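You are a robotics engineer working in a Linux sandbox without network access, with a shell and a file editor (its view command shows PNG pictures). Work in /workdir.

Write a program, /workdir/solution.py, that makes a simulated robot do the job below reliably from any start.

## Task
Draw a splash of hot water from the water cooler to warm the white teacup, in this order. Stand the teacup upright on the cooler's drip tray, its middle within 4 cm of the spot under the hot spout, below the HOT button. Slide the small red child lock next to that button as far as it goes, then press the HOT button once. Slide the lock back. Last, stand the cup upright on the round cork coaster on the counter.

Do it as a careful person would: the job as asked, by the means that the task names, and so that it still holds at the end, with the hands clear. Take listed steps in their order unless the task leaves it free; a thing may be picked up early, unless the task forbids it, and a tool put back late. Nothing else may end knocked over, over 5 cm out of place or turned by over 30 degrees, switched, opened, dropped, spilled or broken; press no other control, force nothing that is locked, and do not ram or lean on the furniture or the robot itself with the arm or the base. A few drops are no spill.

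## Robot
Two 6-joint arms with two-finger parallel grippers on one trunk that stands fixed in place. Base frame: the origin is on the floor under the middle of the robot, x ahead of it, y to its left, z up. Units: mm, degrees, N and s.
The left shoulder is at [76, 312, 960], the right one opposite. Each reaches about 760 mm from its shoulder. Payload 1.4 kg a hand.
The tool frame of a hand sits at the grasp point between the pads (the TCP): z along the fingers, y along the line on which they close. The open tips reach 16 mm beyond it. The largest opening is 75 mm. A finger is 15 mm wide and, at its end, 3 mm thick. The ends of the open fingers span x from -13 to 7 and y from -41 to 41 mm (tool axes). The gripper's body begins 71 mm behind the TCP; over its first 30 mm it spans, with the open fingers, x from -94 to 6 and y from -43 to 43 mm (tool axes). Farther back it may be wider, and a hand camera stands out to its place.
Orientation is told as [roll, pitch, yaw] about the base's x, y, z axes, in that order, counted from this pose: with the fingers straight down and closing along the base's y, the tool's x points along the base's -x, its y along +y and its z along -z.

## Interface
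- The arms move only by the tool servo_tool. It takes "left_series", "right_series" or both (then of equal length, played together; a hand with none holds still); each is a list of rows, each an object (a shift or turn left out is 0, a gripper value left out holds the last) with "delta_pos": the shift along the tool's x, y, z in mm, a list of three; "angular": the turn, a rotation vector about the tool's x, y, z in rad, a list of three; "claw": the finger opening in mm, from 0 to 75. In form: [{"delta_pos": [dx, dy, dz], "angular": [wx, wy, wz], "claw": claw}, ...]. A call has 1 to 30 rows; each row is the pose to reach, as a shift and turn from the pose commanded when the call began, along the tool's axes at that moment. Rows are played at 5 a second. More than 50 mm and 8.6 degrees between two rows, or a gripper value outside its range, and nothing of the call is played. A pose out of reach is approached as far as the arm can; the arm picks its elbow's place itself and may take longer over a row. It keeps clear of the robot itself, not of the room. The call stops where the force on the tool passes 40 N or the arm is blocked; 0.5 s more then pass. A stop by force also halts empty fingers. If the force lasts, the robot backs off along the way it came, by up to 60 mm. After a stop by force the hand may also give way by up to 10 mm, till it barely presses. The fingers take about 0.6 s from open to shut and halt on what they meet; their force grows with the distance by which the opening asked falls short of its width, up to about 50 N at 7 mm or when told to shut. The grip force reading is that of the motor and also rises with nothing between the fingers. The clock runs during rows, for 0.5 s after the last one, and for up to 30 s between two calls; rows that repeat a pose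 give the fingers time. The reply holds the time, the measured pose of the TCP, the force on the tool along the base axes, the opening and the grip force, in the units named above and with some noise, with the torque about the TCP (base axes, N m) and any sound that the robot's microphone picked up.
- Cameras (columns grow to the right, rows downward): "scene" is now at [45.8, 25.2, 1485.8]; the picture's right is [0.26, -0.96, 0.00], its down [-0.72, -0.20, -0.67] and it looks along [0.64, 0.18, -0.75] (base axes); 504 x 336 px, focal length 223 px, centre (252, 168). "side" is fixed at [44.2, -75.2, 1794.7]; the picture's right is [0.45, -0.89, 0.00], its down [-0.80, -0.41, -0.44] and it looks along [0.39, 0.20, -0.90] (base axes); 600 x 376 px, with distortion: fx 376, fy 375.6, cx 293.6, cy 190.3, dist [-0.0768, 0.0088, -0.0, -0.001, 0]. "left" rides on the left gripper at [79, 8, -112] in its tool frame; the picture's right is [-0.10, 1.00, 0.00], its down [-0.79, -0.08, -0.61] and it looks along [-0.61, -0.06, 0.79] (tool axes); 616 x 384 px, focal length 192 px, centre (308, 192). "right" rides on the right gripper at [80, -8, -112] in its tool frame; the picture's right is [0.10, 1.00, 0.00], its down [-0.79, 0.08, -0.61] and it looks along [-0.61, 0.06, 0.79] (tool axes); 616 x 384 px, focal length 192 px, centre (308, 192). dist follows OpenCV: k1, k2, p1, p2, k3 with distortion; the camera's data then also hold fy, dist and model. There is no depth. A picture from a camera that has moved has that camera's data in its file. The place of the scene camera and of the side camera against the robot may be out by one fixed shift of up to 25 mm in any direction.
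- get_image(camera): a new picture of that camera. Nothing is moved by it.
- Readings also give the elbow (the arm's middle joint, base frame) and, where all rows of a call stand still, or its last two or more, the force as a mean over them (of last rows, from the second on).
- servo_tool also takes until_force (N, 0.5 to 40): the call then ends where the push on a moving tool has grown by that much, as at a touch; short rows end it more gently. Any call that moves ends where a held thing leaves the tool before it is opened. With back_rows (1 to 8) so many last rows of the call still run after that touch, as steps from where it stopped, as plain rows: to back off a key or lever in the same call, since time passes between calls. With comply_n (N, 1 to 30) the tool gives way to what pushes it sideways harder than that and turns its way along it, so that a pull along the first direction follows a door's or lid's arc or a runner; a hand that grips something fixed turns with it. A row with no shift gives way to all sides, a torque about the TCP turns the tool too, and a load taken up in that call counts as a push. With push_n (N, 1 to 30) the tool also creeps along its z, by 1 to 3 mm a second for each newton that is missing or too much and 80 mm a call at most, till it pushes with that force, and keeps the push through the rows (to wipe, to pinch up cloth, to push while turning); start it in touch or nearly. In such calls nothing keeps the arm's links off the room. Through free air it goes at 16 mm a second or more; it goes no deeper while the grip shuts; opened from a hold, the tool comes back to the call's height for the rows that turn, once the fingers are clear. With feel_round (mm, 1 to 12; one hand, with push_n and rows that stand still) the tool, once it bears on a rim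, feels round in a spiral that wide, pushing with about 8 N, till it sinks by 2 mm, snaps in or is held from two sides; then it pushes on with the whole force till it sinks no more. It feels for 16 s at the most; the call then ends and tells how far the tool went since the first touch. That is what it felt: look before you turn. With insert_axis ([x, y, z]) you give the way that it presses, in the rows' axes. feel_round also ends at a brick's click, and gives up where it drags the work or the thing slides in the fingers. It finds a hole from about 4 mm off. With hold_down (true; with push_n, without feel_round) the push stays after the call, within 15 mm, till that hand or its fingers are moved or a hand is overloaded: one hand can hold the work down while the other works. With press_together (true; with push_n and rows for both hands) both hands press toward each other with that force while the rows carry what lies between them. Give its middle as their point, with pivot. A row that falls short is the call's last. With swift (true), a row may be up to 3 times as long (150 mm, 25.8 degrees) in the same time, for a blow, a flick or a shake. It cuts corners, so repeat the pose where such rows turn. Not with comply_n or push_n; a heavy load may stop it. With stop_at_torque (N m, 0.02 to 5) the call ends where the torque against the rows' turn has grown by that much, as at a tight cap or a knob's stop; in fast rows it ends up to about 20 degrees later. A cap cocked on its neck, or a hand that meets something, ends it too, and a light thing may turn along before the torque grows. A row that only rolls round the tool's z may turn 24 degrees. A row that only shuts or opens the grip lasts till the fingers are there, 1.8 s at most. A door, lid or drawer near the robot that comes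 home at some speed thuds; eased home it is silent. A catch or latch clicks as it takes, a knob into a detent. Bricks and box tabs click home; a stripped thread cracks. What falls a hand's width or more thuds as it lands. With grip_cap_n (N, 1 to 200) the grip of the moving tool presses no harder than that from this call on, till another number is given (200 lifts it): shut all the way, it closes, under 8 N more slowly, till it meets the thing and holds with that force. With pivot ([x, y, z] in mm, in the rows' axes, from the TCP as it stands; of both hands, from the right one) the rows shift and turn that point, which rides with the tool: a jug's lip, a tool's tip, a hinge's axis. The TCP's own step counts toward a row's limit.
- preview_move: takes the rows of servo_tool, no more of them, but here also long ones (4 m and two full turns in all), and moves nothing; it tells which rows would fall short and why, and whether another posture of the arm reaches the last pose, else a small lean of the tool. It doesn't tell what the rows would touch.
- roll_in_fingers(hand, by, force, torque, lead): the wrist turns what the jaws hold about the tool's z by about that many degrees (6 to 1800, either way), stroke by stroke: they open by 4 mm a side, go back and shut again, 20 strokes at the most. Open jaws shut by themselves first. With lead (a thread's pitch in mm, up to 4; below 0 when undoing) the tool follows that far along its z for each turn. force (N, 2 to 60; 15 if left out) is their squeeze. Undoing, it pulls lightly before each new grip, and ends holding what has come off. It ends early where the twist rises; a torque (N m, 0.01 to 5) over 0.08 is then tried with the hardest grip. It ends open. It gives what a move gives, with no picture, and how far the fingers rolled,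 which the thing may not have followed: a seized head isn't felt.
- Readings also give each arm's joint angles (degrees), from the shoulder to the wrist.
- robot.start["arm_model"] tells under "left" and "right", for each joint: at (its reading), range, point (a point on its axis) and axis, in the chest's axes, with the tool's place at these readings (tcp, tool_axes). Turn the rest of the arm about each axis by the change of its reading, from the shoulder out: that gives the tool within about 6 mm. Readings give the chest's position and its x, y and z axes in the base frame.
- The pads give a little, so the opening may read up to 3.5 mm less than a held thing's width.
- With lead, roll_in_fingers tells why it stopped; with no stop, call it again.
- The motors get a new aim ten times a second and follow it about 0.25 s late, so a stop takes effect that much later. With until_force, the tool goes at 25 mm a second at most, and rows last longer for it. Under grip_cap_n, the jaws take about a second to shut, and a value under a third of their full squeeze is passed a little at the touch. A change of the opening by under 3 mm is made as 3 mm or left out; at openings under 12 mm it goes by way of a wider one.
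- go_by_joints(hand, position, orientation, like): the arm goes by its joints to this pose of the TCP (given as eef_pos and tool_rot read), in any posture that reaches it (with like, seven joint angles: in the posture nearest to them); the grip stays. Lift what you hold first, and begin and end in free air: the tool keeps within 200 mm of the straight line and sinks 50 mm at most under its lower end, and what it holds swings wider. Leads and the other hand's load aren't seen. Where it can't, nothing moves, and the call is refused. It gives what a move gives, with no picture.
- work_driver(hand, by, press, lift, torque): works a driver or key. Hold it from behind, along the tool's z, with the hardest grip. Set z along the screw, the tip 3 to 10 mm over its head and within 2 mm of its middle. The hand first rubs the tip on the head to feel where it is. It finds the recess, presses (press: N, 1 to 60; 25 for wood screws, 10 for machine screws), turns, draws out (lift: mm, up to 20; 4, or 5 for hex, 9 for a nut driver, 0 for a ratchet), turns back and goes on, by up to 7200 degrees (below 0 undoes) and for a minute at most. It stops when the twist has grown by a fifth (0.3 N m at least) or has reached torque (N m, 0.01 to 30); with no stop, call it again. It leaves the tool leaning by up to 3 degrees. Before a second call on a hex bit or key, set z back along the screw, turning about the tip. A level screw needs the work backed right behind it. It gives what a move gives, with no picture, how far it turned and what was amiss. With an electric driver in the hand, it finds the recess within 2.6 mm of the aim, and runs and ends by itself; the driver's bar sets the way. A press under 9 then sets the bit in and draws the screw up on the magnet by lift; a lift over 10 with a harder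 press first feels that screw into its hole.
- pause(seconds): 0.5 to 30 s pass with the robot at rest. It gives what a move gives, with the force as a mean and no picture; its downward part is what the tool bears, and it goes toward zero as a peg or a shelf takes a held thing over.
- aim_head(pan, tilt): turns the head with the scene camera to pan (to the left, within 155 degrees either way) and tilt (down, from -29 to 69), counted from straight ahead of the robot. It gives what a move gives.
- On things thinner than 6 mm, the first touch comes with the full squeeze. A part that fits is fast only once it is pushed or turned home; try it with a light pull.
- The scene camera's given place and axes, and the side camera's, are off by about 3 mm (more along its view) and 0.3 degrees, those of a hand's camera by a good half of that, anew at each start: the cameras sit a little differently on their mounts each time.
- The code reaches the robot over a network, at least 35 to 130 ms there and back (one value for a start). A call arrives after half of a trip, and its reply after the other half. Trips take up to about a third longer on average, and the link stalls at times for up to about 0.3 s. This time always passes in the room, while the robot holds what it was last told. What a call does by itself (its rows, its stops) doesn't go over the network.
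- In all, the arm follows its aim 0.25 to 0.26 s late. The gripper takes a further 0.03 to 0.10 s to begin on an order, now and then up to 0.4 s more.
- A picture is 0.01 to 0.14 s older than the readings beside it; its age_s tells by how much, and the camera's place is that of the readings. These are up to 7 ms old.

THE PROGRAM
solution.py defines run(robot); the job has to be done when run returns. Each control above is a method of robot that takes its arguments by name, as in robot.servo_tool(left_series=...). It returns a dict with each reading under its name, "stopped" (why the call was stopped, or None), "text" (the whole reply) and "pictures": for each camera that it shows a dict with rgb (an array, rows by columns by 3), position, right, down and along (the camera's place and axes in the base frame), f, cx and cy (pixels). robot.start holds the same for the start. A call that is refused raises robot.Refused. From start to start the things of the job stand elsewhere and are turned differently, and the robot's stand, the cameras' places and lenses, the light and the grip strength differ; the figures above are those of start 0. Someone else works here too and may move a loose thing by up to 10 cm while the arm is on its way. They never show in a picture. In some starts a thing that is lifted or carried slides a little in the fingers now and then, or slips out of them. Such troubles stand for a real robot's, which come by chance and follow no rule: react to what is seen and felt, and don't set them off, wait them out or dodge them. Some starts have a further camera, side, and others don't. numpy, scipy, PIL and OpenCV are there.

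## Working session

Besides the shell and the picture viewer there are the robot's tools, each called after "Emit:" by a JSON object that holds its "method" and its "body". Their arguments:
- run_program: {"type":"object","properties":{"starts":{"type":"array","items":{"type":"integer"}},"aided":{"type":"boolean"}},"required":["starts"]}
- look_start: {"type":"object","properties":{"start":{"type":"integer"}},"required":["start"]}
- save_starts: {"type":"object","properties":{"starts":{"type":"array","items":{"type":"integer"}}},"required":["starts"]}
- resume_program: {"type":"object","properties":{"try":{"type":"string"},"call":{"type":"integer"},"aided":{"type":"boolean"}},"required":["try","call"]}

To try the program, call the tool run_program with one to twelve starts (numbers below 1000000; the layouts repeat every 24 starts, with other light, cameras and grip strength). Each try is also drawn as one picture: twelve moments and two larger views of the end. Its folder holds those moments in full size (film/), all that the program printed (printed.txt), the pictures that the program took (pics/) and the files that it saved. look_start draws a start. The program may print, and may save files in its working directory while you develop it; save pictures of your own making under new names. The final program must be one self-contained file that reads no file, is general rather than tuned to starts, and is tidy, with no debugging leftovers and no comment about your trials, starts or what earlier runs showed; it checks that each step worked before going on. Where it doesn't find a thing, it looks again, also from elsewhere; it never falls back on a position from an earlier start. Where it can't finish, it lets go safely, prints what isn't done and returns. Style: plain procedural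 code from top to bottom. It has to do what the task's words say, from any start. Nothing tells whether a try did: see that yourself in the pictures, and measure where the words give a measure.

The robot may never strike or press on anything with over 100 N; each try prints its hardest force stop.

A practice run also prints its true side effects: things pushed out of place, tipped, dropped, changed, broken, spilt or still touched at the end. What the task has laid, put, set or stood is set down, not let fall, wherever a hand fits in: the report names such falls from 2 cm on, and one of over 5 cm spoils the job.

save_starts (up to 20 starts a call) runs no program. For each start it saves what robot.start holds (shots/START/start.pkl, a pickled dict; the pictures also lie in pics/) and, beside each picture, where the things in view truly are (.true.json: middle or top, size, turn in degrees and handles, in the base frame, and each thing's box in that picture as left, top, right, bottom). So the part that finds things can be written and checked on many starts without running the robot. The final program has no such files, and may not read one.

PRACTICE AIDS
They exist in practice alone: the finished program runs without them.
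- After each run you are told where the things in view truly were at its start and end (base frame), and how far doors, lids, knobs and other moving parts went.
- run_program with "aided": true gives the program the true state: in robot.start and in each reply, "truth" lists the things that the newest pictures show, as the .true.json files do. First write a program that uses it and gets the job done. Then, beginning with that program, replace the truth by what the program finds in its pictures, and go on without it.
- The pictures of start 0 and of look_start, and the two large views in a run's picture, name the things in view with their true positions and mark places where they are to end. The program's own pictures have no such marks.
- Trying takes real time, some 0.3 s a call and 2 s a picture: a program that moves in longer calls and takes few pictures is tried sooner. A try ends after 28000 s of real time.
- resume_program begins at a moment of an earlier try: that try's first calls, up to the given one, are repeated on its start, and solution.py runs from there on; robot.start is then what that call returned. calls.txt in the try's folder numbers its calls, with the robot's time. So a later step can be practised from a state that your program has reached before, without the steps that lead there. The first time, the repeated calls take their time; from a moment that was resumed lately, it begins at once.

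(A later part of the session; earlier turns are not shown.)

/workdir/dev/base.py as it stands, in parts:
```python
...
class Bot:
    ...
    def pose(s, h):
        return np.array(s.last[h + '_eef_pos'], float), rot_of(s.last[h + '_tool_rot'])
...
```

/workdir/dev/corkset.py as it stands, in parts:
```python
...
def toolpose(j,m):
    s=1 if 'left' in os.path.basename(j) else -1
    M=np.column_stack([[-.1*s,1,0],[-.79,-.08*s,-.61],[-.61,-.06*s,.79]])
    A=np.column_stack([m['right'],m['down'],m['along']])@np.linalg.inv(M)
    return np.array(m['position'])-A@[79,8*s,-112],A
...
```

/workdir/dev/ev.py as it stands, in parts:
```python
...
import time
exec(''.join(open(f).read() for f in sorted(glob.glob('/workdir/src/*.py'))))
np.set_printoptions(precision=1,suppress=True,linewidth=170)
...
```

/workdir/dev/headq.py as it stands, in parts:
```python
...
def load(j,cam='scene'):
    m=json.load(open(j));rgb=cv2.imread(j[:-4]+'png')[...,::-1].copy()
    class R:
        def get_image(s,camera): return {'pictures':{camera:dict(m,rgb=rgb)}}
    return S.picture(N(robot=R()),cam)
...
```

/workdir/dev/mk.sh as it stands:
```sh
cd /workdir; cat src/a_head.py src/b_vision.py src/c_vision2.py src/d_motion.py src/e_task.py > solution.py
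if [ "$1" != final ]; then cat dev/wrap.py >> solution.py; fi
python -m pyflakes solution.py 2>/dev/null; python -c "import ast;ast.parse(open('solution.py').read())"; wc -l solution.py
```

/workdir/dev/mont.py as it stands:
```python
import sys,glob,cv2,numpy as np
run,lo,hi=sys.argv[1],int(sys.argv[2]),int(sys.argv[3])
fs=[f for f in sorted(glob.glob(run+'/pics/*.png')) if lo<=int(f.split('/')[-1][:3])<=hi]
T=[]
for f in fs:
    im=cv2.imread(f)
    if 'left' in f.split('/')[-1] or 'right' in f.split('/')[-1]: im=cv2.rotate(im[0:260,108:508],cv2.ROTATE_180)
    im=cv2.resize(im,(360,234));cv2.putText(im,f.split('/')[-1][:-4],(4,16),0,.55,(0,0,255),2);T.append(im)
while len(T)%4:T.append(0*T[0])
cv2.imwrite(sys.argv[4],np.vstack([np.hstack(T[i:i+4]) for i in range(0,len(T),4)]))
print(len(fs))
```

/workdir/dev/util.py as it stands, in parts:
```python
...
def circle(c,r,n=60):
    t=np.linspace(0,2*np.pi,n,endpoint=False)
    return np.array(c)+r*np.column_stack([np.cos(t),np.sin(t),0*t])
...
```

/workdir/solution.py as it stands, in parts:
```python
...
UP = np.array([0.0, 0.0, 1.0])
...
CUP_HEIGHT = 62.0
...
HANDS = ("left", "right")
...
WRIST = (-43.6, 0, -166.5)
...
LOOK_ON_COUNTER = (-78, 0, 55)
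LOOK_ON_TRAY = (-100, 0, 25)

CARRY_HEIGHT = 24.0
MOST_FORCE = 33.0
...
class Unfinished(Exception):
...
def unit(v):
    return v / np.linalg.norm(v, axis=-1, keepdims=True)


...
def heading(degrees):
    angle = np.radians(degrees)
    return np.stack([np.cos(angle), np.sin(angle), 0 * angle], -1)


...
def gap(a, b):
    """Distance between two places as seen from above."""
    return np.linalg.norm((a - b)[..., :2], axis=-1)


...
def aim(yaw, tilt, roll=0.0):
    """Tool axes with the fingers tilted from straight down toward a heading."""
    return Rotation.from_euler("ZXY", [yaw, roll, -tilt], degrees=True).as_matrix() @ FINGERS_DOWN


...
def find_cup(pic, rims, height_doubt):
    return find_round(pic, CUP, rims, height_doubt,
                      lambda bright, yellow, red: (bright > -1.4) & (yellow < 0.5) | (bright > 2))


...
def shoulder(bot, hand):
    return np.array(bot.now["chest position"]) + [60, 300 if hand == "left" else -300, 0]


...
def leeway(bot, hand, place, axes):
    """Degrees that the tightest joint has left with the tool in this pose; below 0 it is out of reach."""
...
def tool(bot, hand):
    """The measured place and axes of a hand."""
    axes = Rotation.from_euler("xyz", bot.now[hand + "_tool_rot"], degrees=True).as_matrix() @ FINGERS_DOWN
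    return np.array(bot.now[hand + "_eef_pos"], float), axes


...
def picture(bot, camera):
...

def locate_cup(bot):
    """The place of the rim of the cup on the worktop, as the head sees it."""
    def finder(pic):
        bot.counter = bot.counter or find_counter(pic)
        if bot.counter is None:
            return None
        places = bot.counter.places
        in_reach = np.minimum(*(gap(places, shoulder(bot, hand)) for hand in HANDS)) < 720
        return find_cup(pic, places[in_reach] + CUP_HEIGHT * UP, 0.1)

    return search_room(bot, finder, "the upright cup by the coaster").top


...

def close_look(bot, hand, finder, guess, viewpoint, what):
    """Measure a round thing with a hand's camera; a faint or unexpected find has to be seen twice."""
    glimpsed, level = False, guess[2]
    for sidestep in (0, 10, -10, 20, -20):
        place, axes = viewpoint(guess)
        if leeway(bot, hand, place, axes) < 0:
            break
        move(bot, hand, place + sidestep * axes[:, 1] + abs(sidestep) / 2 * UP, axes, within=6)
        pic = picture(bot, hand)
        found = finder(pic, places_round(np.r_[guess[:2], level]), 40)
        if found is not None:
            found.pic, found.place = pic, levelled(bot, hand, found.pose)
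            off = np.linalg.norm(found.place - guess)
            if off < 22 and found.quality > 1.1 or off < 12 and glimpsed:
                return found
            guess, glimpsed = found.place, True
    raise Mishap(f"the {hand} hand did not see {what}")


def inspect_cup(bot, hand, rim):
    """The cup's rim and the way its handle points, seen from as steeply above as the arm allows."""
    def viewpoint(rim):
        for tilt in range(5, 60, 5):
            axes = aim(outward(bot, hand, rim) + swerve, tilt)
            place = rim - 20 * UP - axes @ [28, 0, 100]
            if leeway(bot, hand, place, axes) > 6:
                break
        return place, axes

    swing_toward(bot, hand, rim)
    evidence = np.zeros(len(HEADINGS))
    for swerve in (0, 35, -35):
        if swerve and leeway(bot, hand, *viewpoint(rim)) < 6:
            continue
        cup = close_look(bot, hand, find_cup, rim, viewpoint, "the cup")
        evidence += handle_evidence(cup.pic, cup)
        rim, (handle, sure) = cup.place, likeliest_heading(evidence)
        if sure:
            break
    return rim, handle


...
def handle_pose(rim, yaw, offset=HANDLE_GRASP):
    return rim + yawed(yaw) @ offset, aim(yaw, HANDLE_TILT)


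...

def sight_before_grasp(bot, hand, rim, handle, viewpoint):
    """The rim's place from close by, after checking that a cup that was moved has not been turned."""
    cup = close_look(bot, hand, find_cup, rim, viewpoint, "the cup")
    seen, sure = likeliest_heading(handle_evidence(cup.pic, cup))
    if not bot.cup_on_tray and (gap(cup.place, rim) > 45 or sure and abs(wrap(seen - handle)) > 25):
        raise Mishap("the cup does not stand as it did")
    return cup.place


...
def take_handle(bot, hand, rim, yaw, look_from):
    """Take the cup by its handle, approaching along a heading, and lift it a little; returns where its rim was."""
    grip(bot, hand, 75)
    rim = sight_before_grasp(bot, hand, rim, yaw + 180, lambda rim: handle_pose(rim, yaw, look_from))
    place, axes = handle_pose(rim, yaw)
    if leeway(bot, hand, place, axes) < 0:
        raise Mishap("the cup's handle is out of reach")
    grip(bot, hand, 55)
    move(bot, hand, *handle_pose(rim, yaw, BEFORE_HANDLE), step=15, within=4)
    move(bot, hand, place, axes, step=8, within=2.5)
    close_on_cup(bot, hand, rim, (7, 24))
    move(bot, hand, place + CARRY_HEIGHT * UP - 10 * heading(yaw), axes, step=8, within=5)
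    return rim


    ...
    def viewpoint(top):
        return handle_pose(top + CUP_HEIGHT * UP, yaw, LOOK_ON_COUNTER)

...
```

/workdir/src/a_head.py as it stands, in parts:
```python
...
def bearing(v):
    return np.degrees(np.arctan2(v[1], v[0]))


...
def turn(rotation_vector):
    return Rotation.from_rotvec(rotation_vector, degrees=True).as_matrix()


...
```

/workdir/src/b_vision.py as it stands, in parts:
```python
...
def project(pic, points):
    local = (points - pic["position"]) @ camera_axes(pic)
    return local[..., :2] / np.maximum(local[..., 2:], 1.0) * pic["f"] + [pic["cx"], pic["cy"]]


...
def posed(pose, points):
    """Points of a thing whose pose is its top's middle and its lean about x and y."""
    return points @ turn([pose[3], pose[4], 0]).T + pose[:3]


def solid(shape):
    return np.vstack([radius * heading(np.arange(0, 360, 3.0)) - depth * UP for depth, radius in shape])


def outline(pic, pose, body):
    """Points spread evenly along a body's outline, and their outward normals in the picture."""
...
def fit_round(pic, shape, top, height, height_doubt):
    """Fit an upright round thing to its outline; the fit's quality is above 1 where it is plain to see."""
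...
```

View /workdir/view/a.png

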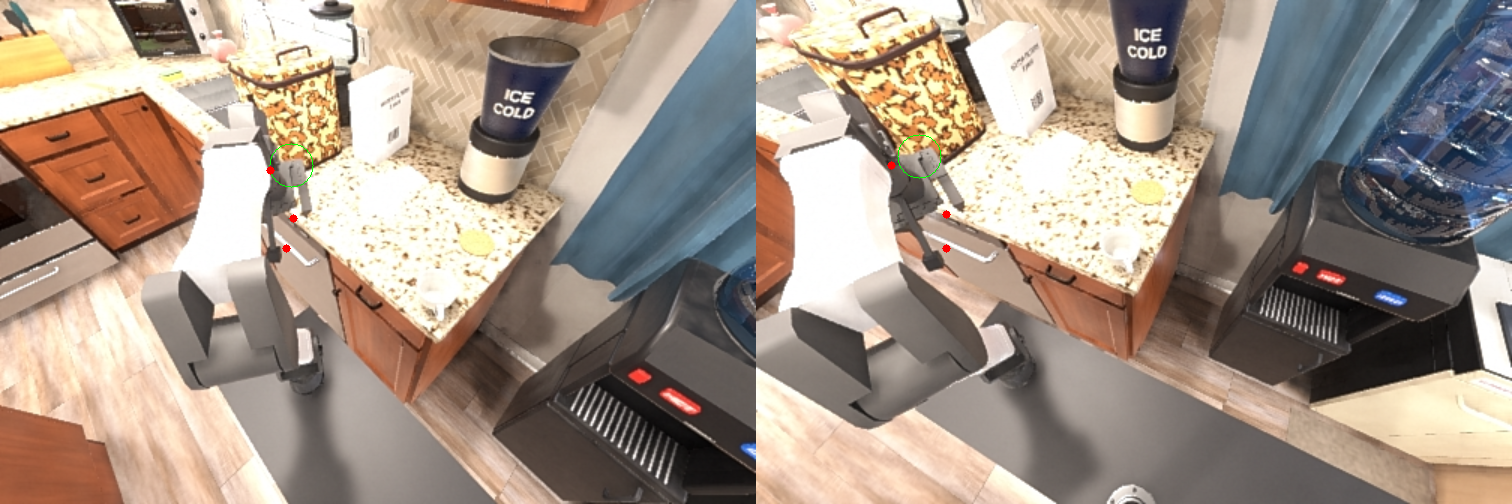

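```bash
cd /workdir; cp -r src src_bak6; python - <<'E'
import glob
def sub(a,b):
    hits=[f for f in glob.glob('src/*.py') if a in open(f).read()]
    assert len(hits)==1 and open(hits[0]).read().count(a)==1,(a,hits)
    s=open(hits[0]).read();open(hits[0],'w').write(s.replace(a,b))
sub('''LOOK_ON_TRAY = (-100, 0, 25)
''','''LOOK_ON_TRAY = (-100, 0, 25)
LOOK_FROM_LOW = (-105, 0, 8)
''')
sub('''def locate_cup(bot):
''','''def behind_hands(bot, pic, places):
    """Which of these places the robot's own hands hide in a picture."""
    sights = unit(places - pic["position"])
    parts = [here + share * axes @ WRIST for here, axes in (tool(bot, hand) for hand in HANDS) for share in (0.5, 1)]
    return np.min([np.linalg.norm(np.cross(sights, part - pic["position"]), axis=1) for part in parts], axis=0) < 55


def locate_cup(bot):
''')
sub('''        places = bot.counter.places
        in_reach = np.minimum(*(gap(places, shoulder(bot, hand)) for hand in HANDS)) < 720
        return find_cup(pic, places[in_reach] + CUP_HEIGHT * UP, 0.1)
''','''        rims = bot.counter.places + CUP_HEIGHT * UP
        in_reach = np.minimum(*(gap(rims, shoulder(bot, hand)) for hand in HANDS)) < 720
        return find_cup(pic, rims[in_reach & ~behind_hands(bot, pic, rims)], 0.1)
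''')
sub('''def close_look(bot, hand, finder, guess, viewpoint, what):
    """Measure a round thing with a hand's camera; a faint or unexpected find has to be seen twice."""
    glimpsed, level = False, guess[2]
    for sidestep in (0, 10, -10, 20, -20):
        place, axes = viewpoint(guess)
''','''def close_look(bot, hand, finder, guess, viewpoint, what, other_views=()):
    """Measure a round thing with a hand's camera; a faint or unexpected find has to be seen twice.

    The viewpoint follows the thing as it is glimpsed; the other views are fixed poses, tried last.
    """
    glimpsed, level = False, guess[2]
    for view, sidestep in [*product([None], (0, 10, -10, 20, -20)), *product(other_views, (0, 10))]:
        place, axes = view or viewpoint(guess)
''')
sub('''def sight_before_grasp(bot, hand, rim, handle, viewpoint):''','''def low_views(bot, hand, rim, yaw):
    """Poses that show the cup against what stands behind it, for when it is lost in the worktop's glare."""
    views = [handle_pose(rim, yaw + swerve, LOOK_FROM_LOW) for swerve in (0, 25, -25)]
    return [view for view in views if leeway(bot, hand, *view) > 4]


def sight_before_grasp(bot, hand, rim, handle, viewpoint, other_views=()):''')
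sub('''    cup = close_look(bot, hand, find_cup, rim, viewpoint, "the cup")
    seen, sure''','''    cup = close_look(bot, hand, find_cup, rim, viewpoint, "the cup", other_views)
    seen, sure''')
sub('''    rim = sight_before_grasp(bot, hand, rim, yaw + 180, lambda rim: handle_pose(rim, yaw, look_from))
''','''    rim = sight_before_grasp(bot, hand, rim, yaw + 180, lambda rim: handle_pose(rim, yaw, look_from),
                             () if bot.cup_on_tray else low_views(bot, hand, rim, yaw))
''')
E
sh dev/mk.sh final; awk 'length>120' solution.py; cp solution.py dev/final_v5.py; diff dev/final_v4.py dev/final_v5.py
cat > dev/hid.py <<'E'
import sys,glob,json,re,numpy as np
sys.path.insert(0,'dev')
import final_v5 as S
here=np.array([60,300,960])+270*S.heading(55)+90*S.UP;ax=S.aim(55,35)
P=[]
for f in glob.glob('shots/*/pics/*scene.true.json')+glob.glob('shots/*/*scene.true.json'):
    d=json.load(open(f)); 
    for t in (d if isinstance(d,list) else d.get('things',[])):
        if 'teacup' in str(t.get('name')): P.append(t['middle'])
P=np.array(P,float);print(len(P),P.min(0),P.max(0))
P[:,2]=972;c=np.array([46,25,1486.])
print(np.sort(np.min([np.linalg.norm(np.cross(S.unit(P-c),here+s*ax@S.WRIST-c),axis=1) for s in (.5,1)],0))[:8])
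E
python dev/hid.py
```

```text
1131 solution.py
57a58
> LOOK_FROM_LOW = (-105, 0, 8)
612a614,620
> def behind_hands(bot, pic, places):
>     """Which of these places the robot's own hands hide in a picture."""
>     sights = unit(places - pic["position"])
>     parts = [here + share * axes @ WRIST for here, axes in (tool(bot, hand) for hand in HANDS) for share in (0.5, 1)]
>     return np.min([np.linalg.norm(np.cross(sights, part - pic["position"]), axis=1) for part in parts], axis=0) < 55
> 
> 
619,621c627,629
<         places = bot.counter.places
<         in_reach = np.minimum(*(gap(places, shoulder(bot, hand)) for hand in HANDS)) < 720
<         return find_cup(pic, places[in_reach] + CUP_HEIGHT * UP, 0.1)
---
>         rims = bot.counter.places + CUP_HEIGHT * UP
>         in_reach = np.minimum(*(gap(rims, shoulder(bot, hand)) for hand in HANDS)) < 720
>         return find_cup(pic, rims[in_reach & ~behind_hands(bot, pic, rims)], 0.1)
642,643c650,654
< def close_look(bot, hand, finder, guess, viewpoint, what):
<     """Measure a round thing with a hand's camera; a faint or unexpected find has to be seen twice."""
---
> def close_look(bot, hand, finder, guess, viewpoint, what, other_views=()):
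>     """Measure a round thing with a hand's camera; a faint or unexpected find has to be seen twice.
> 
>     The viewpoint follows the thing as it is glimpsed; the other views are fixed poses, tried last.
>     """
645,646c656,657
<     for sidestep in (0, 10, -10, 20, -20):
<         place, axes = viewpoint(guess)
---
>     for view, sidestep in [*product([None], (0, 10, -10, 20, -20)), *product(other_views, (0, 10))]:
>         place, axes = view or viewpoint(guess)
733c744,750
< def sight_before_grasp(bot, hand, rim, handle, viewpoint):
---
> def low_views(bot, hand, rim, yaw):
>     """Poses that show the cup against what stands behind it, for when it is lost in the worktop's glare."""
>     views = [handle_pose(rim, yaw + swerve, LOOK_FROM_LOW) for swerve in (0, 25, -25)]
>     return [view for view in views if leeway(bot, hand, *view) > 4]
> 
> 
> def sight_before_grasp(bot, hand, rim, handle, viewpoint, other_views=()):
735c752
<     cup = close_look(bot, hand, find_cup, rim, viewpoint, "the cup")
---
>     cup = close_look(bot, hand, find_cup, rim, viewpoint, "the cup", other_views)
754c771,772
<     rim = sight_before_grasp(bot, hand, rim, yaw + 180, lambda rim: handle_pose(rim, yaw, look_from))
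---
>     rim = sight_before_grasp(bot, hand, rim, yaw + 180, lambda rim: handle_pose(rim, yaw, look_from),
>                              () if bot.cup_on_tray else low_views(bot, hand, rim, yaw))Traceback (most recent call last):
  File "/workdir/dev/hid.py", line 9, in <module>
    if 'teacup' in str(t.get('name')): P.append(t['middle'])
                                                ~^^^^^^^^^^
KeyError: 'middle'
```

Emit:
{"method": "run_program", "body": {"starts": [1060]}}

```text
start 1060: the program ran to its end; ended at 446 s after 352 calls; force stops 0; side effects: none; picture: runs/046_start1060/film.png
truly, at the start (base frame, mm): teacup middle [361.0, 267.0, 941.0], turned 94.0 degrees; tray under the hot spout top [585.0, -230.0, 600.0], turned -90.0 degrees; water cooler child lock middle [512.0, -165.0, 900.0], slid to -0.0 (shut 0.0, open 22.0); water cooler hot button middle [516.0, -230.0, 900.0], slid to -0.0 (shut 0.0, open 3.0); cork coaster middle [576.0, 243.0, 913.0], turned -52.0 degrees; dishwasher start button middle [316.0, 681.0, 815.0], slid to -0.0 (shut 0.0, open 3.0); water bill envelope middle [568.0, 550.0, 911.0], turned 20.0 degrees; dishwasher cancel button middle [316.0, 751.0, 815.0], slid to -0.0 (shut 0.0, open 3.0); end cabinet drawer middle [518.0, 379.0, 776.0], slid to 0.0 (shut 0.0, open 420.0); power bill envelope middle [598.0, 570.0, 914.0], turned -10.0 degrees; empty five-gallon jug middle [690.0, -300.0, 1242.0], turned 0.0 degrees
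truly, at the end (base frame, mm): teacup middle [572.0, 243.0, 947.0], turned 173.0 degrees; tray under the hot spout top [585.0, -230.0, 600.0], turned -90.0 degrees; water cooler child lock middle [512.0, -165.0, 900.0], slid to -0.0 (shut 0.0, open 22.0); water cooler hot button middle [516.0, -230.0, 900.0], slid to -0.0 (shut 0.0, open 3.0); cork coaster middle [578.0, 244.0, 913.0], turned -54.0 degrees; water cooler cold button middle [516.0, -350.0, 900.0], slid to -0.0 (shut 0.0, open 3.0); water bill envelope middle [568.0, 550.0, 911.0], turned 20.0 degrees; power bill envelope middle [598.0, 570.0, 914.0], turned -10.0 degrees; end cabinet drawer middle [518.0, 379.0, 776.0], slid to 0.0 (shut 0.0, open 420.0)
truly, parts that move: water cooler child lock slides from 0 (shut) to 22 (open) mm: -0 at the start, -0 to 22 on the way, -0 at the end; water cooler hot button slides from 0 (shut) to 3 (open) mm: -0 at the start, -0 to 3 on the way, -0 at the end; dishwasher start button slides from 0 (shut) to 3 (open) mm: -0 at the start, -0 to -0 on the way, -0 at the end; dishwasher cancel button slides from 0 (shut) to 3 (open) mm: -0 at the start, -0 to -0 on the way, -0 at the end; end cabinet drawer slides from 0 (shut) to 420 (open) mm: 0 at the start, 0 to 0 on the way, 0 at the end; water cooler cold button slides from 0 (shut) to 3 (open) mm: -0 at the start, -0 to -0 on the way, -0 at the end; water cooler door turns from 0 (shut) to 100 (open) degrees: 0 at the start, 0 to 0 on the way, 0 at the end
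Trouble: the cup swung down in the fingers.
Done: the cup stands on the coaster with its splash of hot water.
```

```bash
cd /workdir; cmp solution.py dev/final_v5.py && echo same; python dev/mont.py runs/046_start1060 1 200 view/a.png; head -c 600 $(ls shots/*/pics/*scene.true.json shots/*/*scene.true.json 2>/dev/null | head -1)
```

```text
same
23
{"time_s": 0.0, "things": [{"name": "teacup", "centre": [387.0, 227.0, 941.0], "size": [112.0, 86.0, 62.0], "yaw": -80.0, "tilt": 0, "foot_top_z": [910.0, 972.0], "handles": [[397.0, 176.0, 950.0]], "box": [191, 176, 230, 206]}, {"name": "tray under the hot spout", "top": [585.0, -230.0, 600.0], "size": [90.0, 90.0], "yaw": -90.0}, {"name": "water cooler child lock", "centre": [512.0, -165.0, 900.0], "handles": [[508.0, -165.0, 900.0]], "moves": "slides", "axis": [0.0, 0.0, 1.0], "now": -0.0, "shut_open": [0.0, 22.0], "box": [339, 193, 348, 201]}, {"name": "water cooler hot button", "centre": 
```

View /workdir/view/a.png

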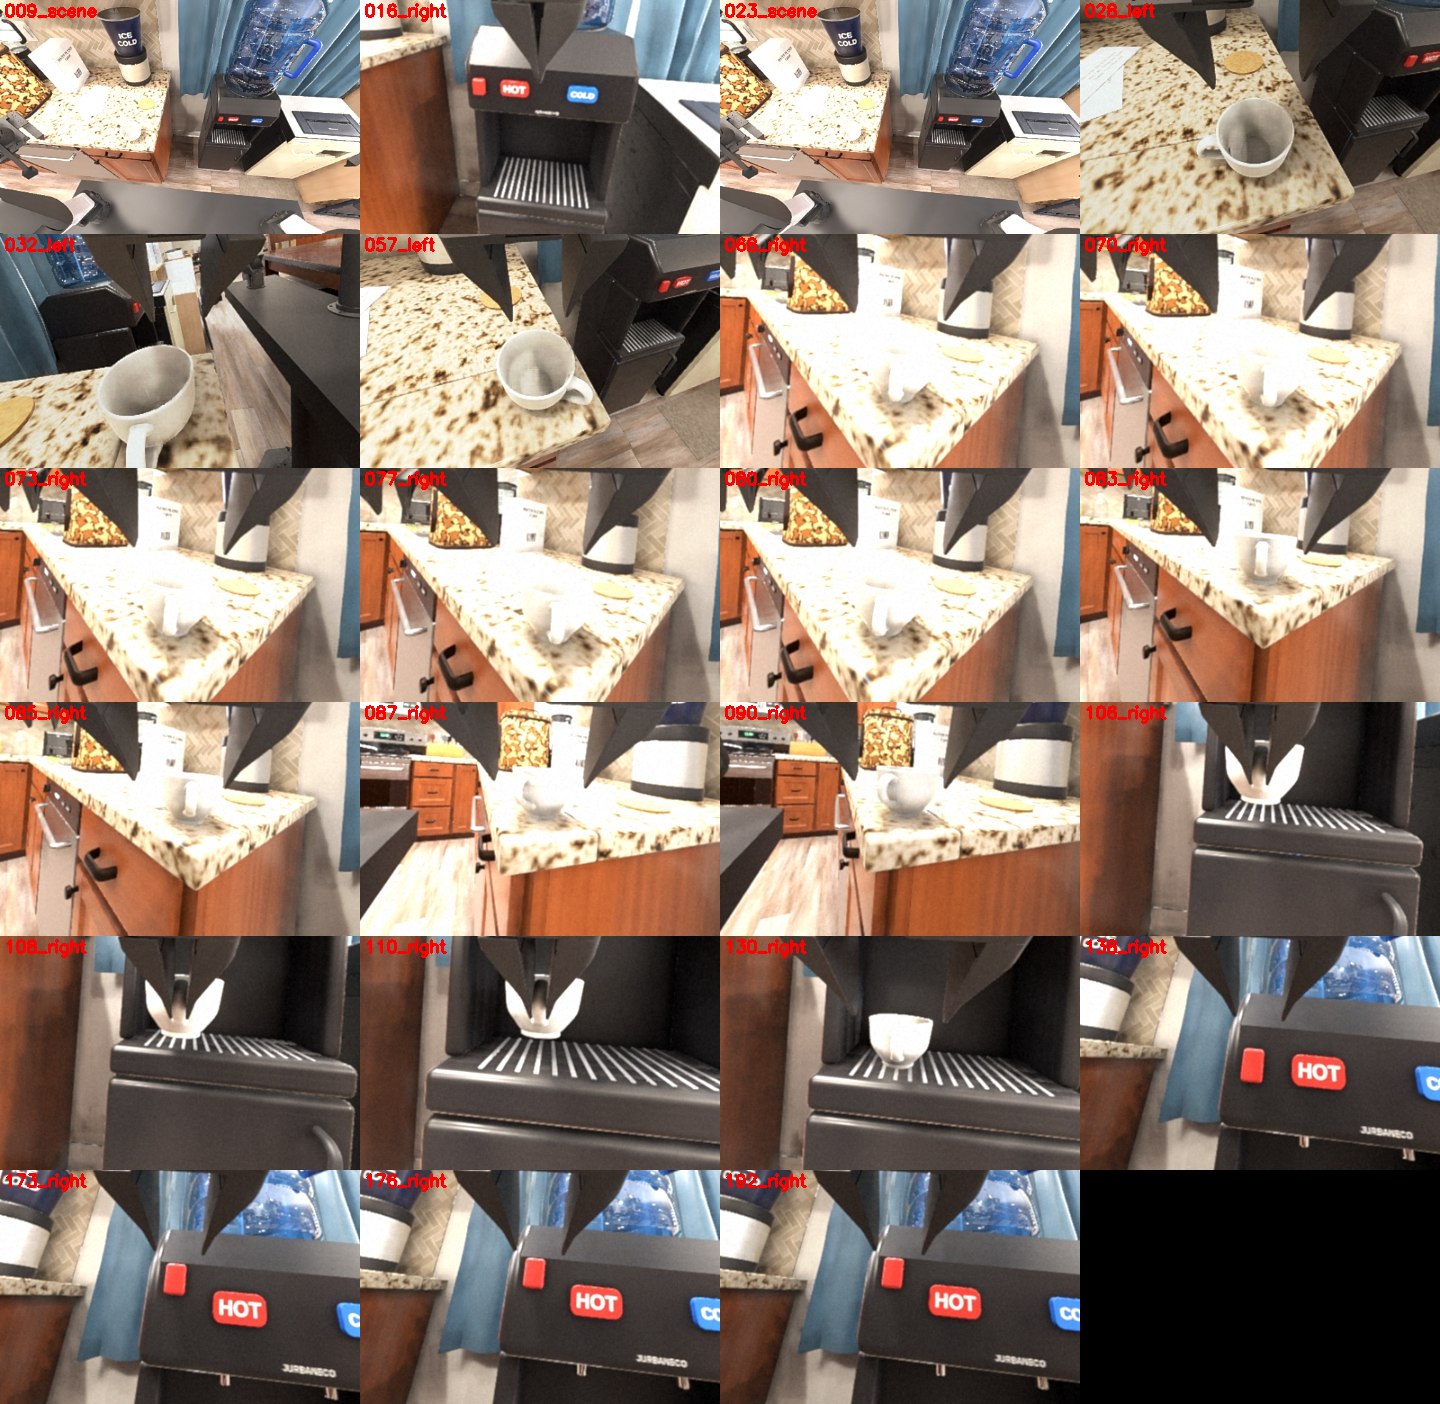

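```bash
cd /workdir; sed -i "s/t\['middle'\]/t['centre']/" dev/hid.py; python dev/hid.py; python dev/mont.py runs/046_start1060 201 500 view/a.png
```

```text
24 [ 335. -293.  941.] [564. 390. 941.]
[236.4762457  273.09941455 282.15157987 283.06806919 283.60603014
 289.23933515 300.6597904  306.06184335]
22
```

View /workdir/view/a.png

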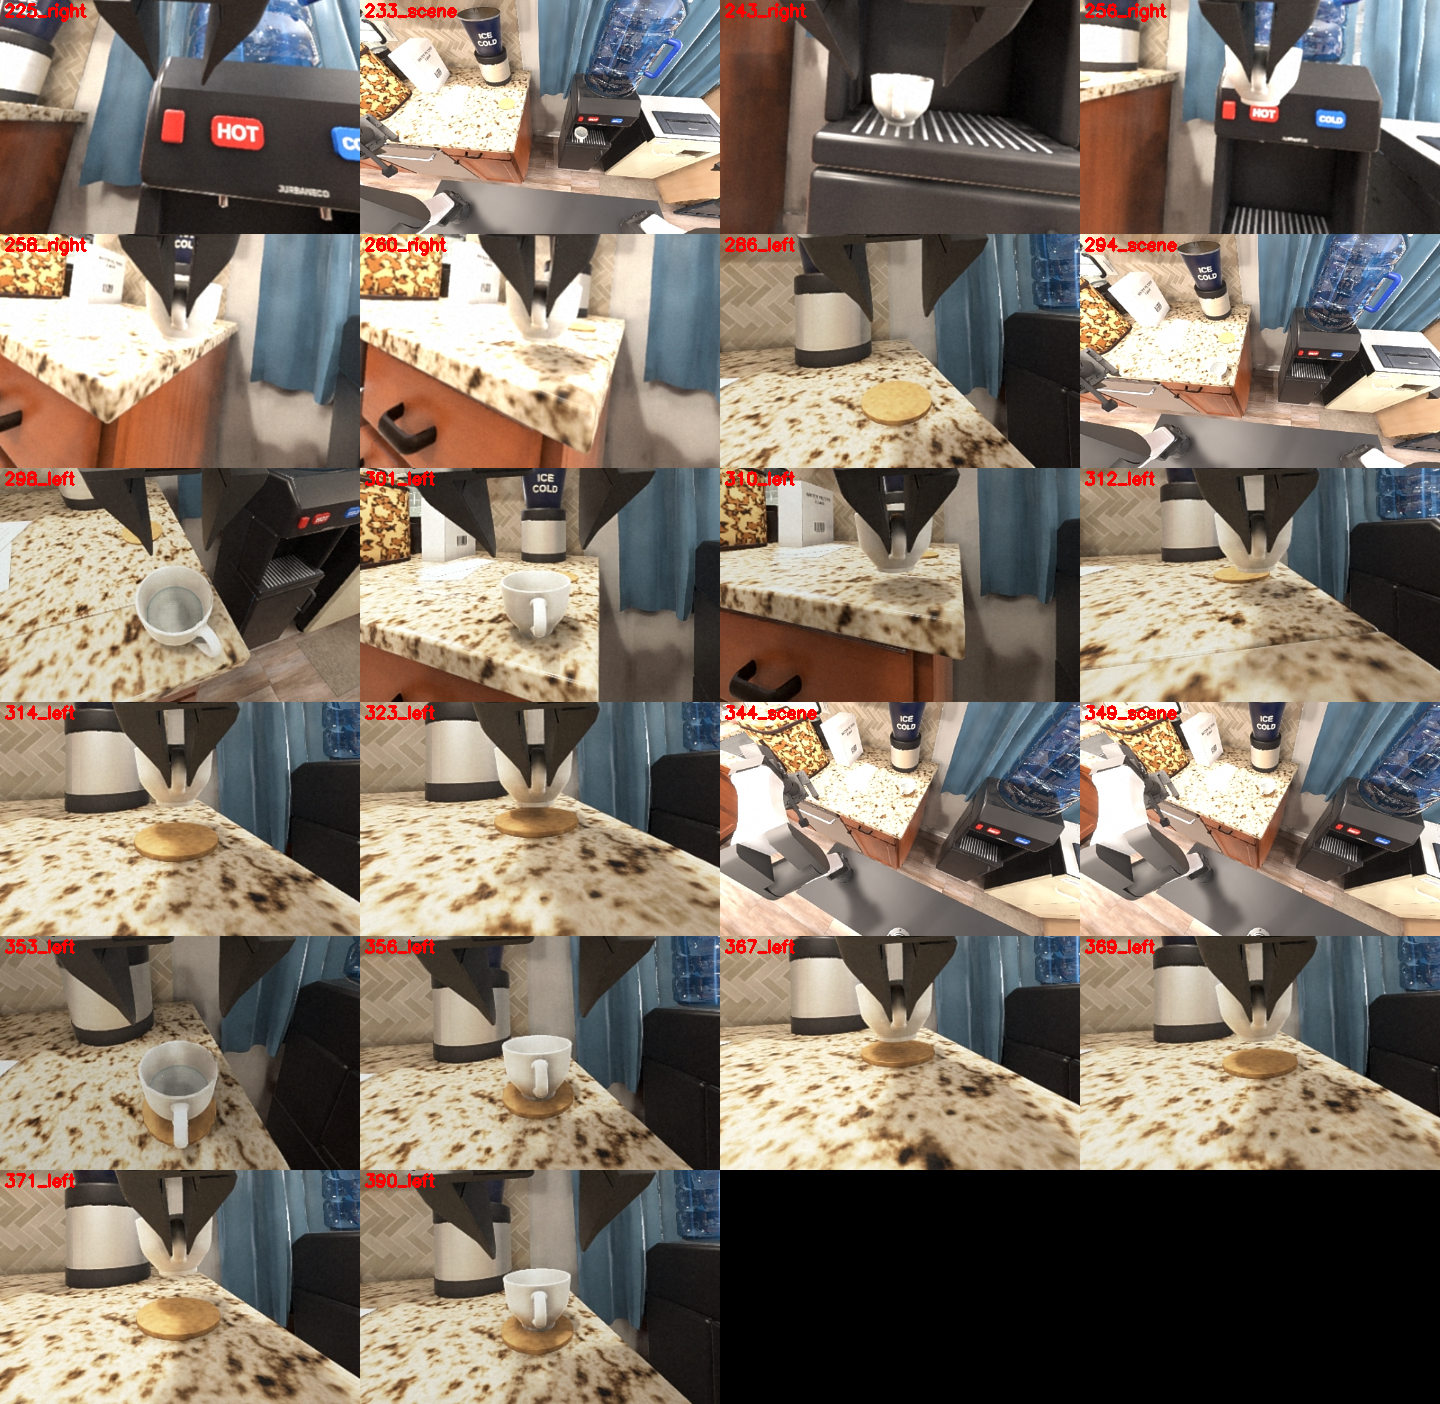

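```bash
cd /workdir; cat dev/swings.py; cat > dev/sw2.py <<'E'
import sys,glob,json,cv2,numpy as np
sys.path.insert(0,'dev')
from corkset import load,toolpose
import final_v5 as S
def fits(j):
    m=json.load(open(j));pic=load(j);here,axes=toolpose(j,m)
    axes=S.Rotation.from_matrix(axes).as_matrix()
    out=[]
    for angle in range(0,61,10):
        frame=S.aim(0,S.HANDLE_TILT+angle)@axes.T
        turned={k:frame@pic[k] for k in ("right","down","along")}
        p2=dict(pic,position=frame@(pic["position"]-here)+S.HANDLE_GRASP,**turned)
        fit=S.fit_round(p2,S.CUP,np.zeros(3),0,10)
        seen,usual=(foot-S.HANDLE_GRASP for foot in (S.posed(fit.pose,-S.CUP_HEIGHT*S.UP),-S.CUP_HEIGHT*S.UP))
        out.append((angle,fit.quality,angle+S.bearing(usual[::2])-S.bearing(seen[::2]),fit.pose,S.project(p2,S.outline(p2,fit.pose,S.solid(S.CUP))[0]@S.turn([fit.pose[3],fit.pose[4],0]).T+fit.pose[:3])))
    return out
if __name__=='__main__':
    T=[]
    for j in sys.argv[1:]:
        o=fits(j);print(j[-28:],[(a,round(q,2),round(s),p[:3].round().astype(int).tolist()) for a,q,s,p,_ in o if q>.35])
        b=max(o,key=lambda t:t[1]);im=cv2.resize(cv2.imread(j[:-4]+'png'),None,fx=3,fy=3,interpolation=cv2.INTER_CUBIC)
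        for p in b[4]: cv2.circle(im,tuple((p*3+1).astype(int).tolist()),1,(0,0,255),-1)
        T.append(cv2.rotate(im[3*100:3*270,3*248:3*368],cv2.ROTATE_180))
    cv2.imwrite('view/a.png',np.hstack(T))
E
python dev/sw2.py runs/046_start1060/pics/{310,312,314,323}_left.json | sed 's/np.float64//g'
```

```text
import sys,glob,json,os,numpy as np
sys.path.insert(0,'dev')
from corkset import S,load,toolpose
from multiprocessing import Pool
def one(run):
    js=[j for j in sorted(glob.glob(run+'/pics/*.json')) if 'true' not in j and '/000_' not in j and ('_left' in j or '_right' in j)]
    P=[(j,)+toolpose(j,json.load(open(j))) for j in js]
    out=[]
    for k,(j,p,A) in enumerate(P):
        tilt=np.degrees(np.arccos(-A[2,2]/np.linalg.norm(A[:,2])))
        n=lambda i:int(os.path.basename(P[i][0])[:3])
        if k>=2 and abs(tilt-52)<6 and n(k)-n(k-2)<8 and (k==len(P)-1 or n(k+1)-n(k)>11) and (p[2]<720 or 940<p[2]<1020):
            u,_,v=np.linalg.svd(A)
            out.append(os.path.basename(j)[4]+('T' if p[2]<720 else 'C')+str(int(S.swing_in_grip(load(j),p,u@v))))
    return run[-4:]+':'+','.join(out)
if __name__=='__main__':
    runs=sorted(sum((glob.glob(f'runs/{r}_*') for r in ('026','032','035','036','037')),[]))
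    with Pool(2) as Q: print('  '.join(Q.map(one,runs)))
start1060/pics/310_left.json [(0, (0.98), -1, [-1, 1, 0]), (10, (0.56), -3, [32, 0, 5]), (20, (0.36), 7, [16, -2, 10])]
start1060/pics/312_left.json [(0, (0.96), 0, [-1, 1, -1]), (10, (0.67), 0, [16, -1, 6]), (20, (0.73), 9, [6, 3, 10])]
start1060/pics/314_left.json [(0, (0.81), 1, [-1, 2, -2]), (10, (0.64), 17, [-9, 0, -2]), (20, (0.52), 23, [-9, -1, 1]), (40, (0.37), 28, [13, -6, 9])]
start1060/pics/323_left.json [(0, (0.62), -6, [21, -4, -1]), (10, (0.54), 17, [-11, 0, -1]), (20, (0.45), 25, [-7, -1, -2]), (30, (0.42), 28, [3, -4, -1]), (40, (0.35), 27, [12, -6, 10])]
```

View /workdir/view/a.png

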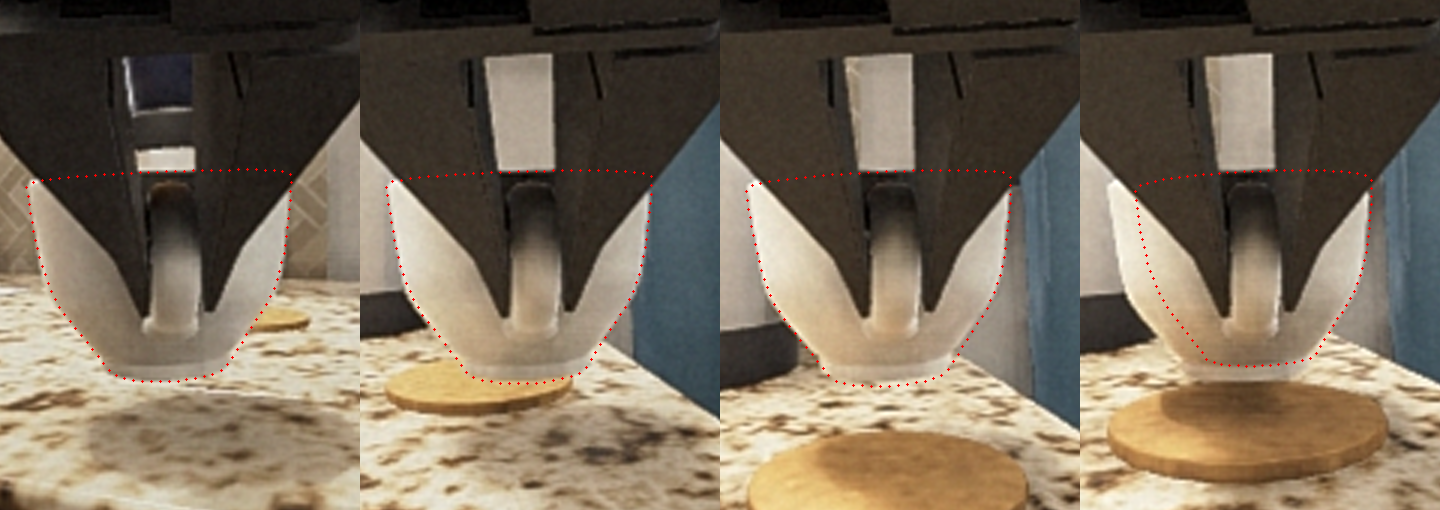

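```bash
cd /workdir; cat > dev/sw3.py <<'E'
import sys,glob,json,os,pickle,numpy as np
sys.path.insert(0,'dev')
from corkset import load,toolpose
import final_v5 as S
from multiprocessing import Pool
def held(run):
    js=[j for j in sorted(glob.glob(run+'/pics/*.json')) if 'true' not in j and '/000_' not in j and ('_left' in j or '_right' in j)]
    P=[(j,)+toolpose(j,json.load(open(j))) for j in js]
    out=[]
    for k,(j,p,A) in enumerate(P):
        tilt=np.degrees(np.arccos(-A[2,2]/np.linalg.norm(A[:,2])))
        n=lambda i:int(os.path.basename(P[i][0])[:3])
        if k>=2 and abs(tilt-52)<6 and n(k)-n(k-2)<8 and (k==len(P)-1 or n(k+1)-n(k)>7) and (p[2]<720 or 940<p[2]<1020):
            out+=[P[k-1][0],j]
    return out
def fits(j,seed):
    rng=np.random.default_rng(seed)
    m=json.load(open(j));pic=load(j);here,axes=toolpose(j,m)
    axes=S.turn(rng.normal(0,.4,3))@S.Rotation.from_matrix(axes).as_matrix();here=here+rng.normal(0,1,3)
    out=[]
    for angle,start in [(a,(0,0,0)) for a in range(0,61,10)]+[(0,(-5,0,-2)),(0,(0,3,0)),(0,(0,-3,0))]:
        frame=S.aim(0,S.HANDLE_TILT+angle)@axes.T
        turned={k:frame@pic[k] for k in ("right","down","along")}
        p2=dict(pic,position=frame@(pic["position"]-here)+S.HANDLE_GRASP,**turned)
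        fit=S.fit_round(p2,S.CUP,np.array(start,float),0,10)
        seen,usual=(foot-S.HANDLE_GRASP for foot in (S.posed(fit.pose,-S.CUP_HEIGHT*S.UP),-S.CUP_HEIGHT*S.UP))
        out.append((angle,fit.quality,angle+S.bearing(usual[::2])-S.bearing(seen[::2]),*fit.pose))
    return np.array(out)
def one(j): return j,[fits(j,s) for s in (0,1)]
if __name__=='__main__':
    runs=sorted(sum((glob.glob(f'runs/{r}_*') for r in ('037','044','046')),[]))
    js=sum((held(r) for r in runs),[]);print(len(js),flush=True)
    with Pool(2) as Q: R=Q.map(one,js)
    pickle.dump(R,open('dev/sw3.pkl','wb'))
E
time python dev/sw3.py; python - <<'E'
import pickle,numpy as np
R=pickle.load(open('/workdir/dev/sw3.pkl','rb'))
for j,F in R:
    s=[]
    flag=False
    for f in F:
        a=f[:7];b=a[a[:,1].argmax()];sw=b[2] if b[1]>.55 else 0
        up=f[np.abs(f[:,2])<8];uq=up[:,1].max() if len(up) else 0
        s.append(f'{sw:4.0f} q{b[1]:.2f} at {b[3:6].round().astype(int).tolist()} up{uq:.2f}');flag|=sw>8 or b[1]<.55
    if flag: print(j[5:8],j[14:18],j.split('/')[-1][:5],' | '.join(s))
E
```

```text
156
037 1049 322_l   26 q1.28 at [1, 2, -10] up0.00 |   25 q1.27 at [3, 0, -9] up0.00
037 1049 324_l   26 q1.22 at [0, 1, -10] up0.23 |   25 q1.25 at [1, 0, -9] up0.11
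037 1050 248_r   12 q0.96 at [1, -2, -4] up0.00 |   12 q0.98 at [1, -4, -4] up0.00
037 1050 251_r   13 q0.99 at [1, -2, -5] up0.00 |   12 q0.98 at [1, -4, -5] up0.00
037 1057 088_r    8 q1.20 at [-1, -2, 1] up1.22 |    7 q1.21 at [0, -3, 1] up1.21
037 1057 257_r    0 q0.43 at [-18, -1, -6] up0.00 |    0 q0.51 at [-16, -2, -4] up0.00
037 1057 259_r    0 q0.52 at [-22, -1, -3] up0.00 |    0 q0.47 at [-18, -2, -2] up0.00
037 1057 290_r   15 q0.58 at [-18, -1, -6] up0.00 |   14 q0.58 at [-17, -2, -6] up0.00
037 1057 292_r   24 q0.61 at [-20, 0, -1] up0.00 |   23 q0.64 at [-19, -2, 0] up0.00
037 1057 323_r    0 q0.46 at [-18, -1, -5] up0.00 |    0 q0.43 at [-18, -2, 1] up0.00
037 1057 325_r    0 q0.54 at [-21, 0, 0] up0.00 |    0 q0.54 at [-20, -2, 0] up0.00
037 1057 355_r   19 q0.59 at [-19, -1, -6] up0.00 |    0 q0.44 at [-17, -2, -4] up0.00
037 1057 357_r   19 q0.61 at [-19, 0, 0] up0.00 |   16 q0.60 at [-17, -2, -5] up0.00
037 1057 387_r   19 q0.59 at [-19, -1, -5] up0.00 |   19 q0.67 at [-18, -2, -6] up0.00
037 1057 389_r   20 q0.59 at [-20, 0, 0] up0.00 |   18 q0.59 at [-18, -2, 0] up0.00
044 1063 271_r    0 q0.51 at [-23, 0, -3] up0.00 |    0 q0.50 at [-21, -1, -3] up0.00
044 1063 273_r    0 q0.37 at [-26, 0, 0] up0.29 |   21 q0.60 at [-24, -1, -1] up0.30
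044 1063 304_r   19 q0.58 at [-24, 0, -2] up0.00 |   17 q0.58 at [-22, -2, -2] up0.00
044 1063 306_r   22 q0.65 at [-24, 0, -3] up0.23 |   21 q0.63 at [-23, -1, -3] up0.00
044 1063 337_r    0 q0.54 at [-24, 0, -2] up0.00 |    0 q0.54 at [-23, -2, -2] up0.00
044 1063 340_r   20 q0.62 at [-25, 0, -2] up0.00 |   18 q0.60 at [-23, -2, -2] up0.00
044 1063 370_r   19 q0.58 at [-25, 0, -1] up0.00 |   17 q0.58 at [-23, -1, -1] up0.00
044 1063 372_r   20 q0.56 at [-24, 0, -3] up0.31 |   19 q0.59 at [-22, -1, -3] up0.30
044 1063 402_r    0 q0.54 at [-23, 0, -2] up0.00 |    0 q0.51 at [-22, -1, -2] up0.00
044 1063 404_r   25 q0.62 at [-27, 0, 1] up0.25 |   24 q0.63 at [-25, -1, 1] up0.00
044 1064 250_r   10 q0.89 at [5, 1, -2] up0.75 |    9 q0.88 at [5, -1, -2] up0.85
044 1066 294_l   30 q1.07 at [8, 0, -8] up0.08 |   30 q1.08 at [8, -2, -7] up0.00
044 1066 299_l   30 q1.05 at [8, 0, -7] up0.09 |   29 q1.08 at [8, -2, -7] up0.00
044 1067 279_r    8 q1.01 at [6, 0, -4] up0.51 |    8 q0.99 at [7, -2, -4] up0.71
046 1060 087_r    0 q0.51 at [12, 13, 9] up0.44 |    0 q0.46 at [-3, 7, -1] up0.00
046 1060 090_r    0 q0.51 at [-2, 6, 1] up0.46 |   61 q0.55 at [-2, 4, 0] up0.39
046 1060 369_l    9 q0.62 at [-8, -1, -6] up0.78 |    9 q0.63 at [-6, -2, -6] up0.59
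real	1m25.581s
user	2m43.586s
sys	0m1.292s
```

```bash
cd /workdir; cat > dev/sw4.py <<'E'
import sys,glob,os,json
sys.path.insert(0,'dev')
from sw3 import *
def allheld(run):
    js=[j for j in sorted(glob.glob(run+'/pics/*.json')) if 'true' not in j and '/000_' not in j and '_left' in j]
    out=[]
    for j in js:
        p,A=toolpose(j,json.load(open(j)))
        if abs(np.degrees(np.arccos(-A[2,2]/np.linalg.norm(A[:,2])))-52)<6 and 930<p[2]<1003 and int(os.path.basename(j)[:3])>250: out.append(j)
    return out
if __name__=='__main__':
    js=sum((allheld(r) for r in sorted(glob.glob('runs/037_start1050')+glob.glob('runs/037_start1056')+glob.glob('runs/037_start1049')+glob.glob('runs/03[89]*')+glob.glob('runs/04[0-3]*')+glob.glob('runs/044_start1066'))),[])
    js+=sum((held(r) for r in sorted(glob.glob('runs/026*')+glob.glob('runs/03[256]*'))),[])
    print(len(js))
    with Pool(2) as Q: R=Q.map(one,js)
    pickle.dump(R,open('dev/sw4.pkl','wb'))
    for j,F in R:
        s=[];flag=False
        for f in F:
            a=f[:7];b=a[a[:,1].argmax()];sw=b[2]
            up=f[np.abs(f[:,2])<8];uq=up[:,1].max() if len(up) else 0
            s.append(f'{sw:4.0f} q{b[1]:.2f} at {b[3:6].round().astype(int).tolist()} up{uq:.2f}');flag|=sw>11 and b[1]>.5 and b[3]>-15
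        if flag: print(j[5:8],j[14:18],j.split('/')[-1][:5],' | '.join(s))
E
time python dev/sw4.py
```

```text
342
037 1049 322_l   26 q1.28 at [1, 2, -10] up0.00 |   25 q1.27 at [3, 0, -9] up0.00
037 1050 330_l   41 q1.02 at [4, 2, -3] up0.00 |   40 q1.02 at [4, 0, -2] up0.23
037 1056 322_l   49 q1.03 at [3, 0, -5] up0.10 |   48 q1.03 at [4, -2, -4] up0.00
038 1050 333_l   44 q0.99 at [1, 2, 6] up0.19 |   43 q1.00 at [2, 0, 7] up0.25
039 1056 325_l   49 q1.02 at [3, 0, -6] up0.17 |   48 q1.04 at [4, -2, -4] up0.17
040 1050 333_l   41 q0.97 at [4, 2, -3] up0.15 |   40 q0.98 at [4, 0, -2] up0.19
040 1050 335_l   41 q1.07 at [3, 2, -3] up0.00 |   40 q1.07 at [4, 0, -2] up0.20
040 1050 337_l   40 q1.09 at [3, 2, -3] up0.20 |   39 q1.11 at [4, 0, -2] up0.17
040 1050 339_l   40 q1.11 at [4, 2, -3] up0.18 |   39 q1.11 at [4, 0, -2] up0.24
040 1050 341_l   41 q1.11 at [4, 2, -3] up0.23 |   39 q1.11 at [4, 0, -2] up0.22
040 1050 342_l   40 q1.13 at [4, 2, -3] up0.20 |   39 q1.13 at [4, 0, -2] up0.19
040 1050 344_l   41 q1.13 at [4, 2, -3] up0.00 |   39 q1.12 at [5, 0, -2] up0.18
040 1050 346_l   40 q1.09 at [3, 2, -2] up0.26 |   39 q1.09 at [4, 0, -1] up0.28
040 1050 348_l   21 q1.03 at [2, 2, -2] up0.00 |   20 q1.04 at [3, 0, -2] up0.00
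042 1056 325_l   49 q1.02 at [3, 0, -6] up0.17 |   48 q1.04 at [4, -2, -4] up0.17
042 1056 330_l   48 q1.16 at [3, 0, -5] up0.00 |   47 q1.14 at [3, -2, -4] up0.13
043 1049 326_l   26 q1.30 at [2, 2, -10] up0.20 |   25 q1.30 at [3, 0, -10] up0.00
043 1049 332_l   26 q1.35 at [1, 2, -10] up0.27 |   26 q1.33 at [0, 0, 0] up0.00
044 1066 294_l   30 q1.07 at [8, 0, -8] up0.08 |   30 q1.08 at [8, -2, -7] up0.00
044 1066 299_l   30 q1.05 at [8, 0, -7] up0.09 |   29 q1.08 at [8, -2, -7] up0.00
026 1005 251_r   13 q0.80 at [2, 1, 6] up0.00 |   12 q0.85 at [-8, 1, -8] up0.00
026 1007 270_r   29 q0.60 at [-17, 1, 1] up0.00 |   21 q0.56 at [-13, 0, -4] up0.46
026 1007 303_r   16 q0.63 at [-15, 1, -8] up0.00 |   19 q0.62 at [-13, 0, -2] up0.00
026 1007 336_r   21 q0.60 at [-15, 1, -5] up0.00 |   20 q0.56 at [-14, 0, -4] up0.00
026 1007 338_r   30 q0.59 at [-17, 1, 0] up0.00 |   19 q0.54 at [-14, 0, -5] up0.00
026 1007 370_r   22 q0.56 at [-15, 1, -5] up0.33 |   21 q0.53 at [-14, 0, -5] up0.00
026 1007 400_r   26 q0.59 at [-17, 1, 2] up0.00 |   21 q0.60 at [-15, 0, -3] up0.00
026 1009 087_r   13 q1.24 at [-1, -2, -7] up0.77 |   12 q1.25 at [0, -3, -6] up0.78
026 1009 089_r   14 q1.29 at [-1, -2, -7] up0.00 |   13 q1.29 at [1, -3, -7] up0.71
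035 1027 333_r   27 q0.57 at [0, -5, 5] up0.00 |   25 q0.57 at [1, -6, 7] up0.00
035 1027 429_r   30 q0.61 at [-6, -4, 6] up0.26 |   28 q0.59 at [-5, -5, 7] up0.00
035 1029 245_r   11 q0.86 at [6, 0, -3] up0.00 |   11 q0.87 at [6, -1, -3] up0.00
035 1033 239_r   11 q0.77 at [10, -1, 4] up0.25 |   13 q0.77 at [6, -2, 2] up0.58
036 1041 297_l   13 q0.89 at [3, 0, -7] up0.49 |   12 q0.91 at [4, -1, -7] up0.21
real	2m54.711s
user	5m41.439s
sys	0m2.826s
```

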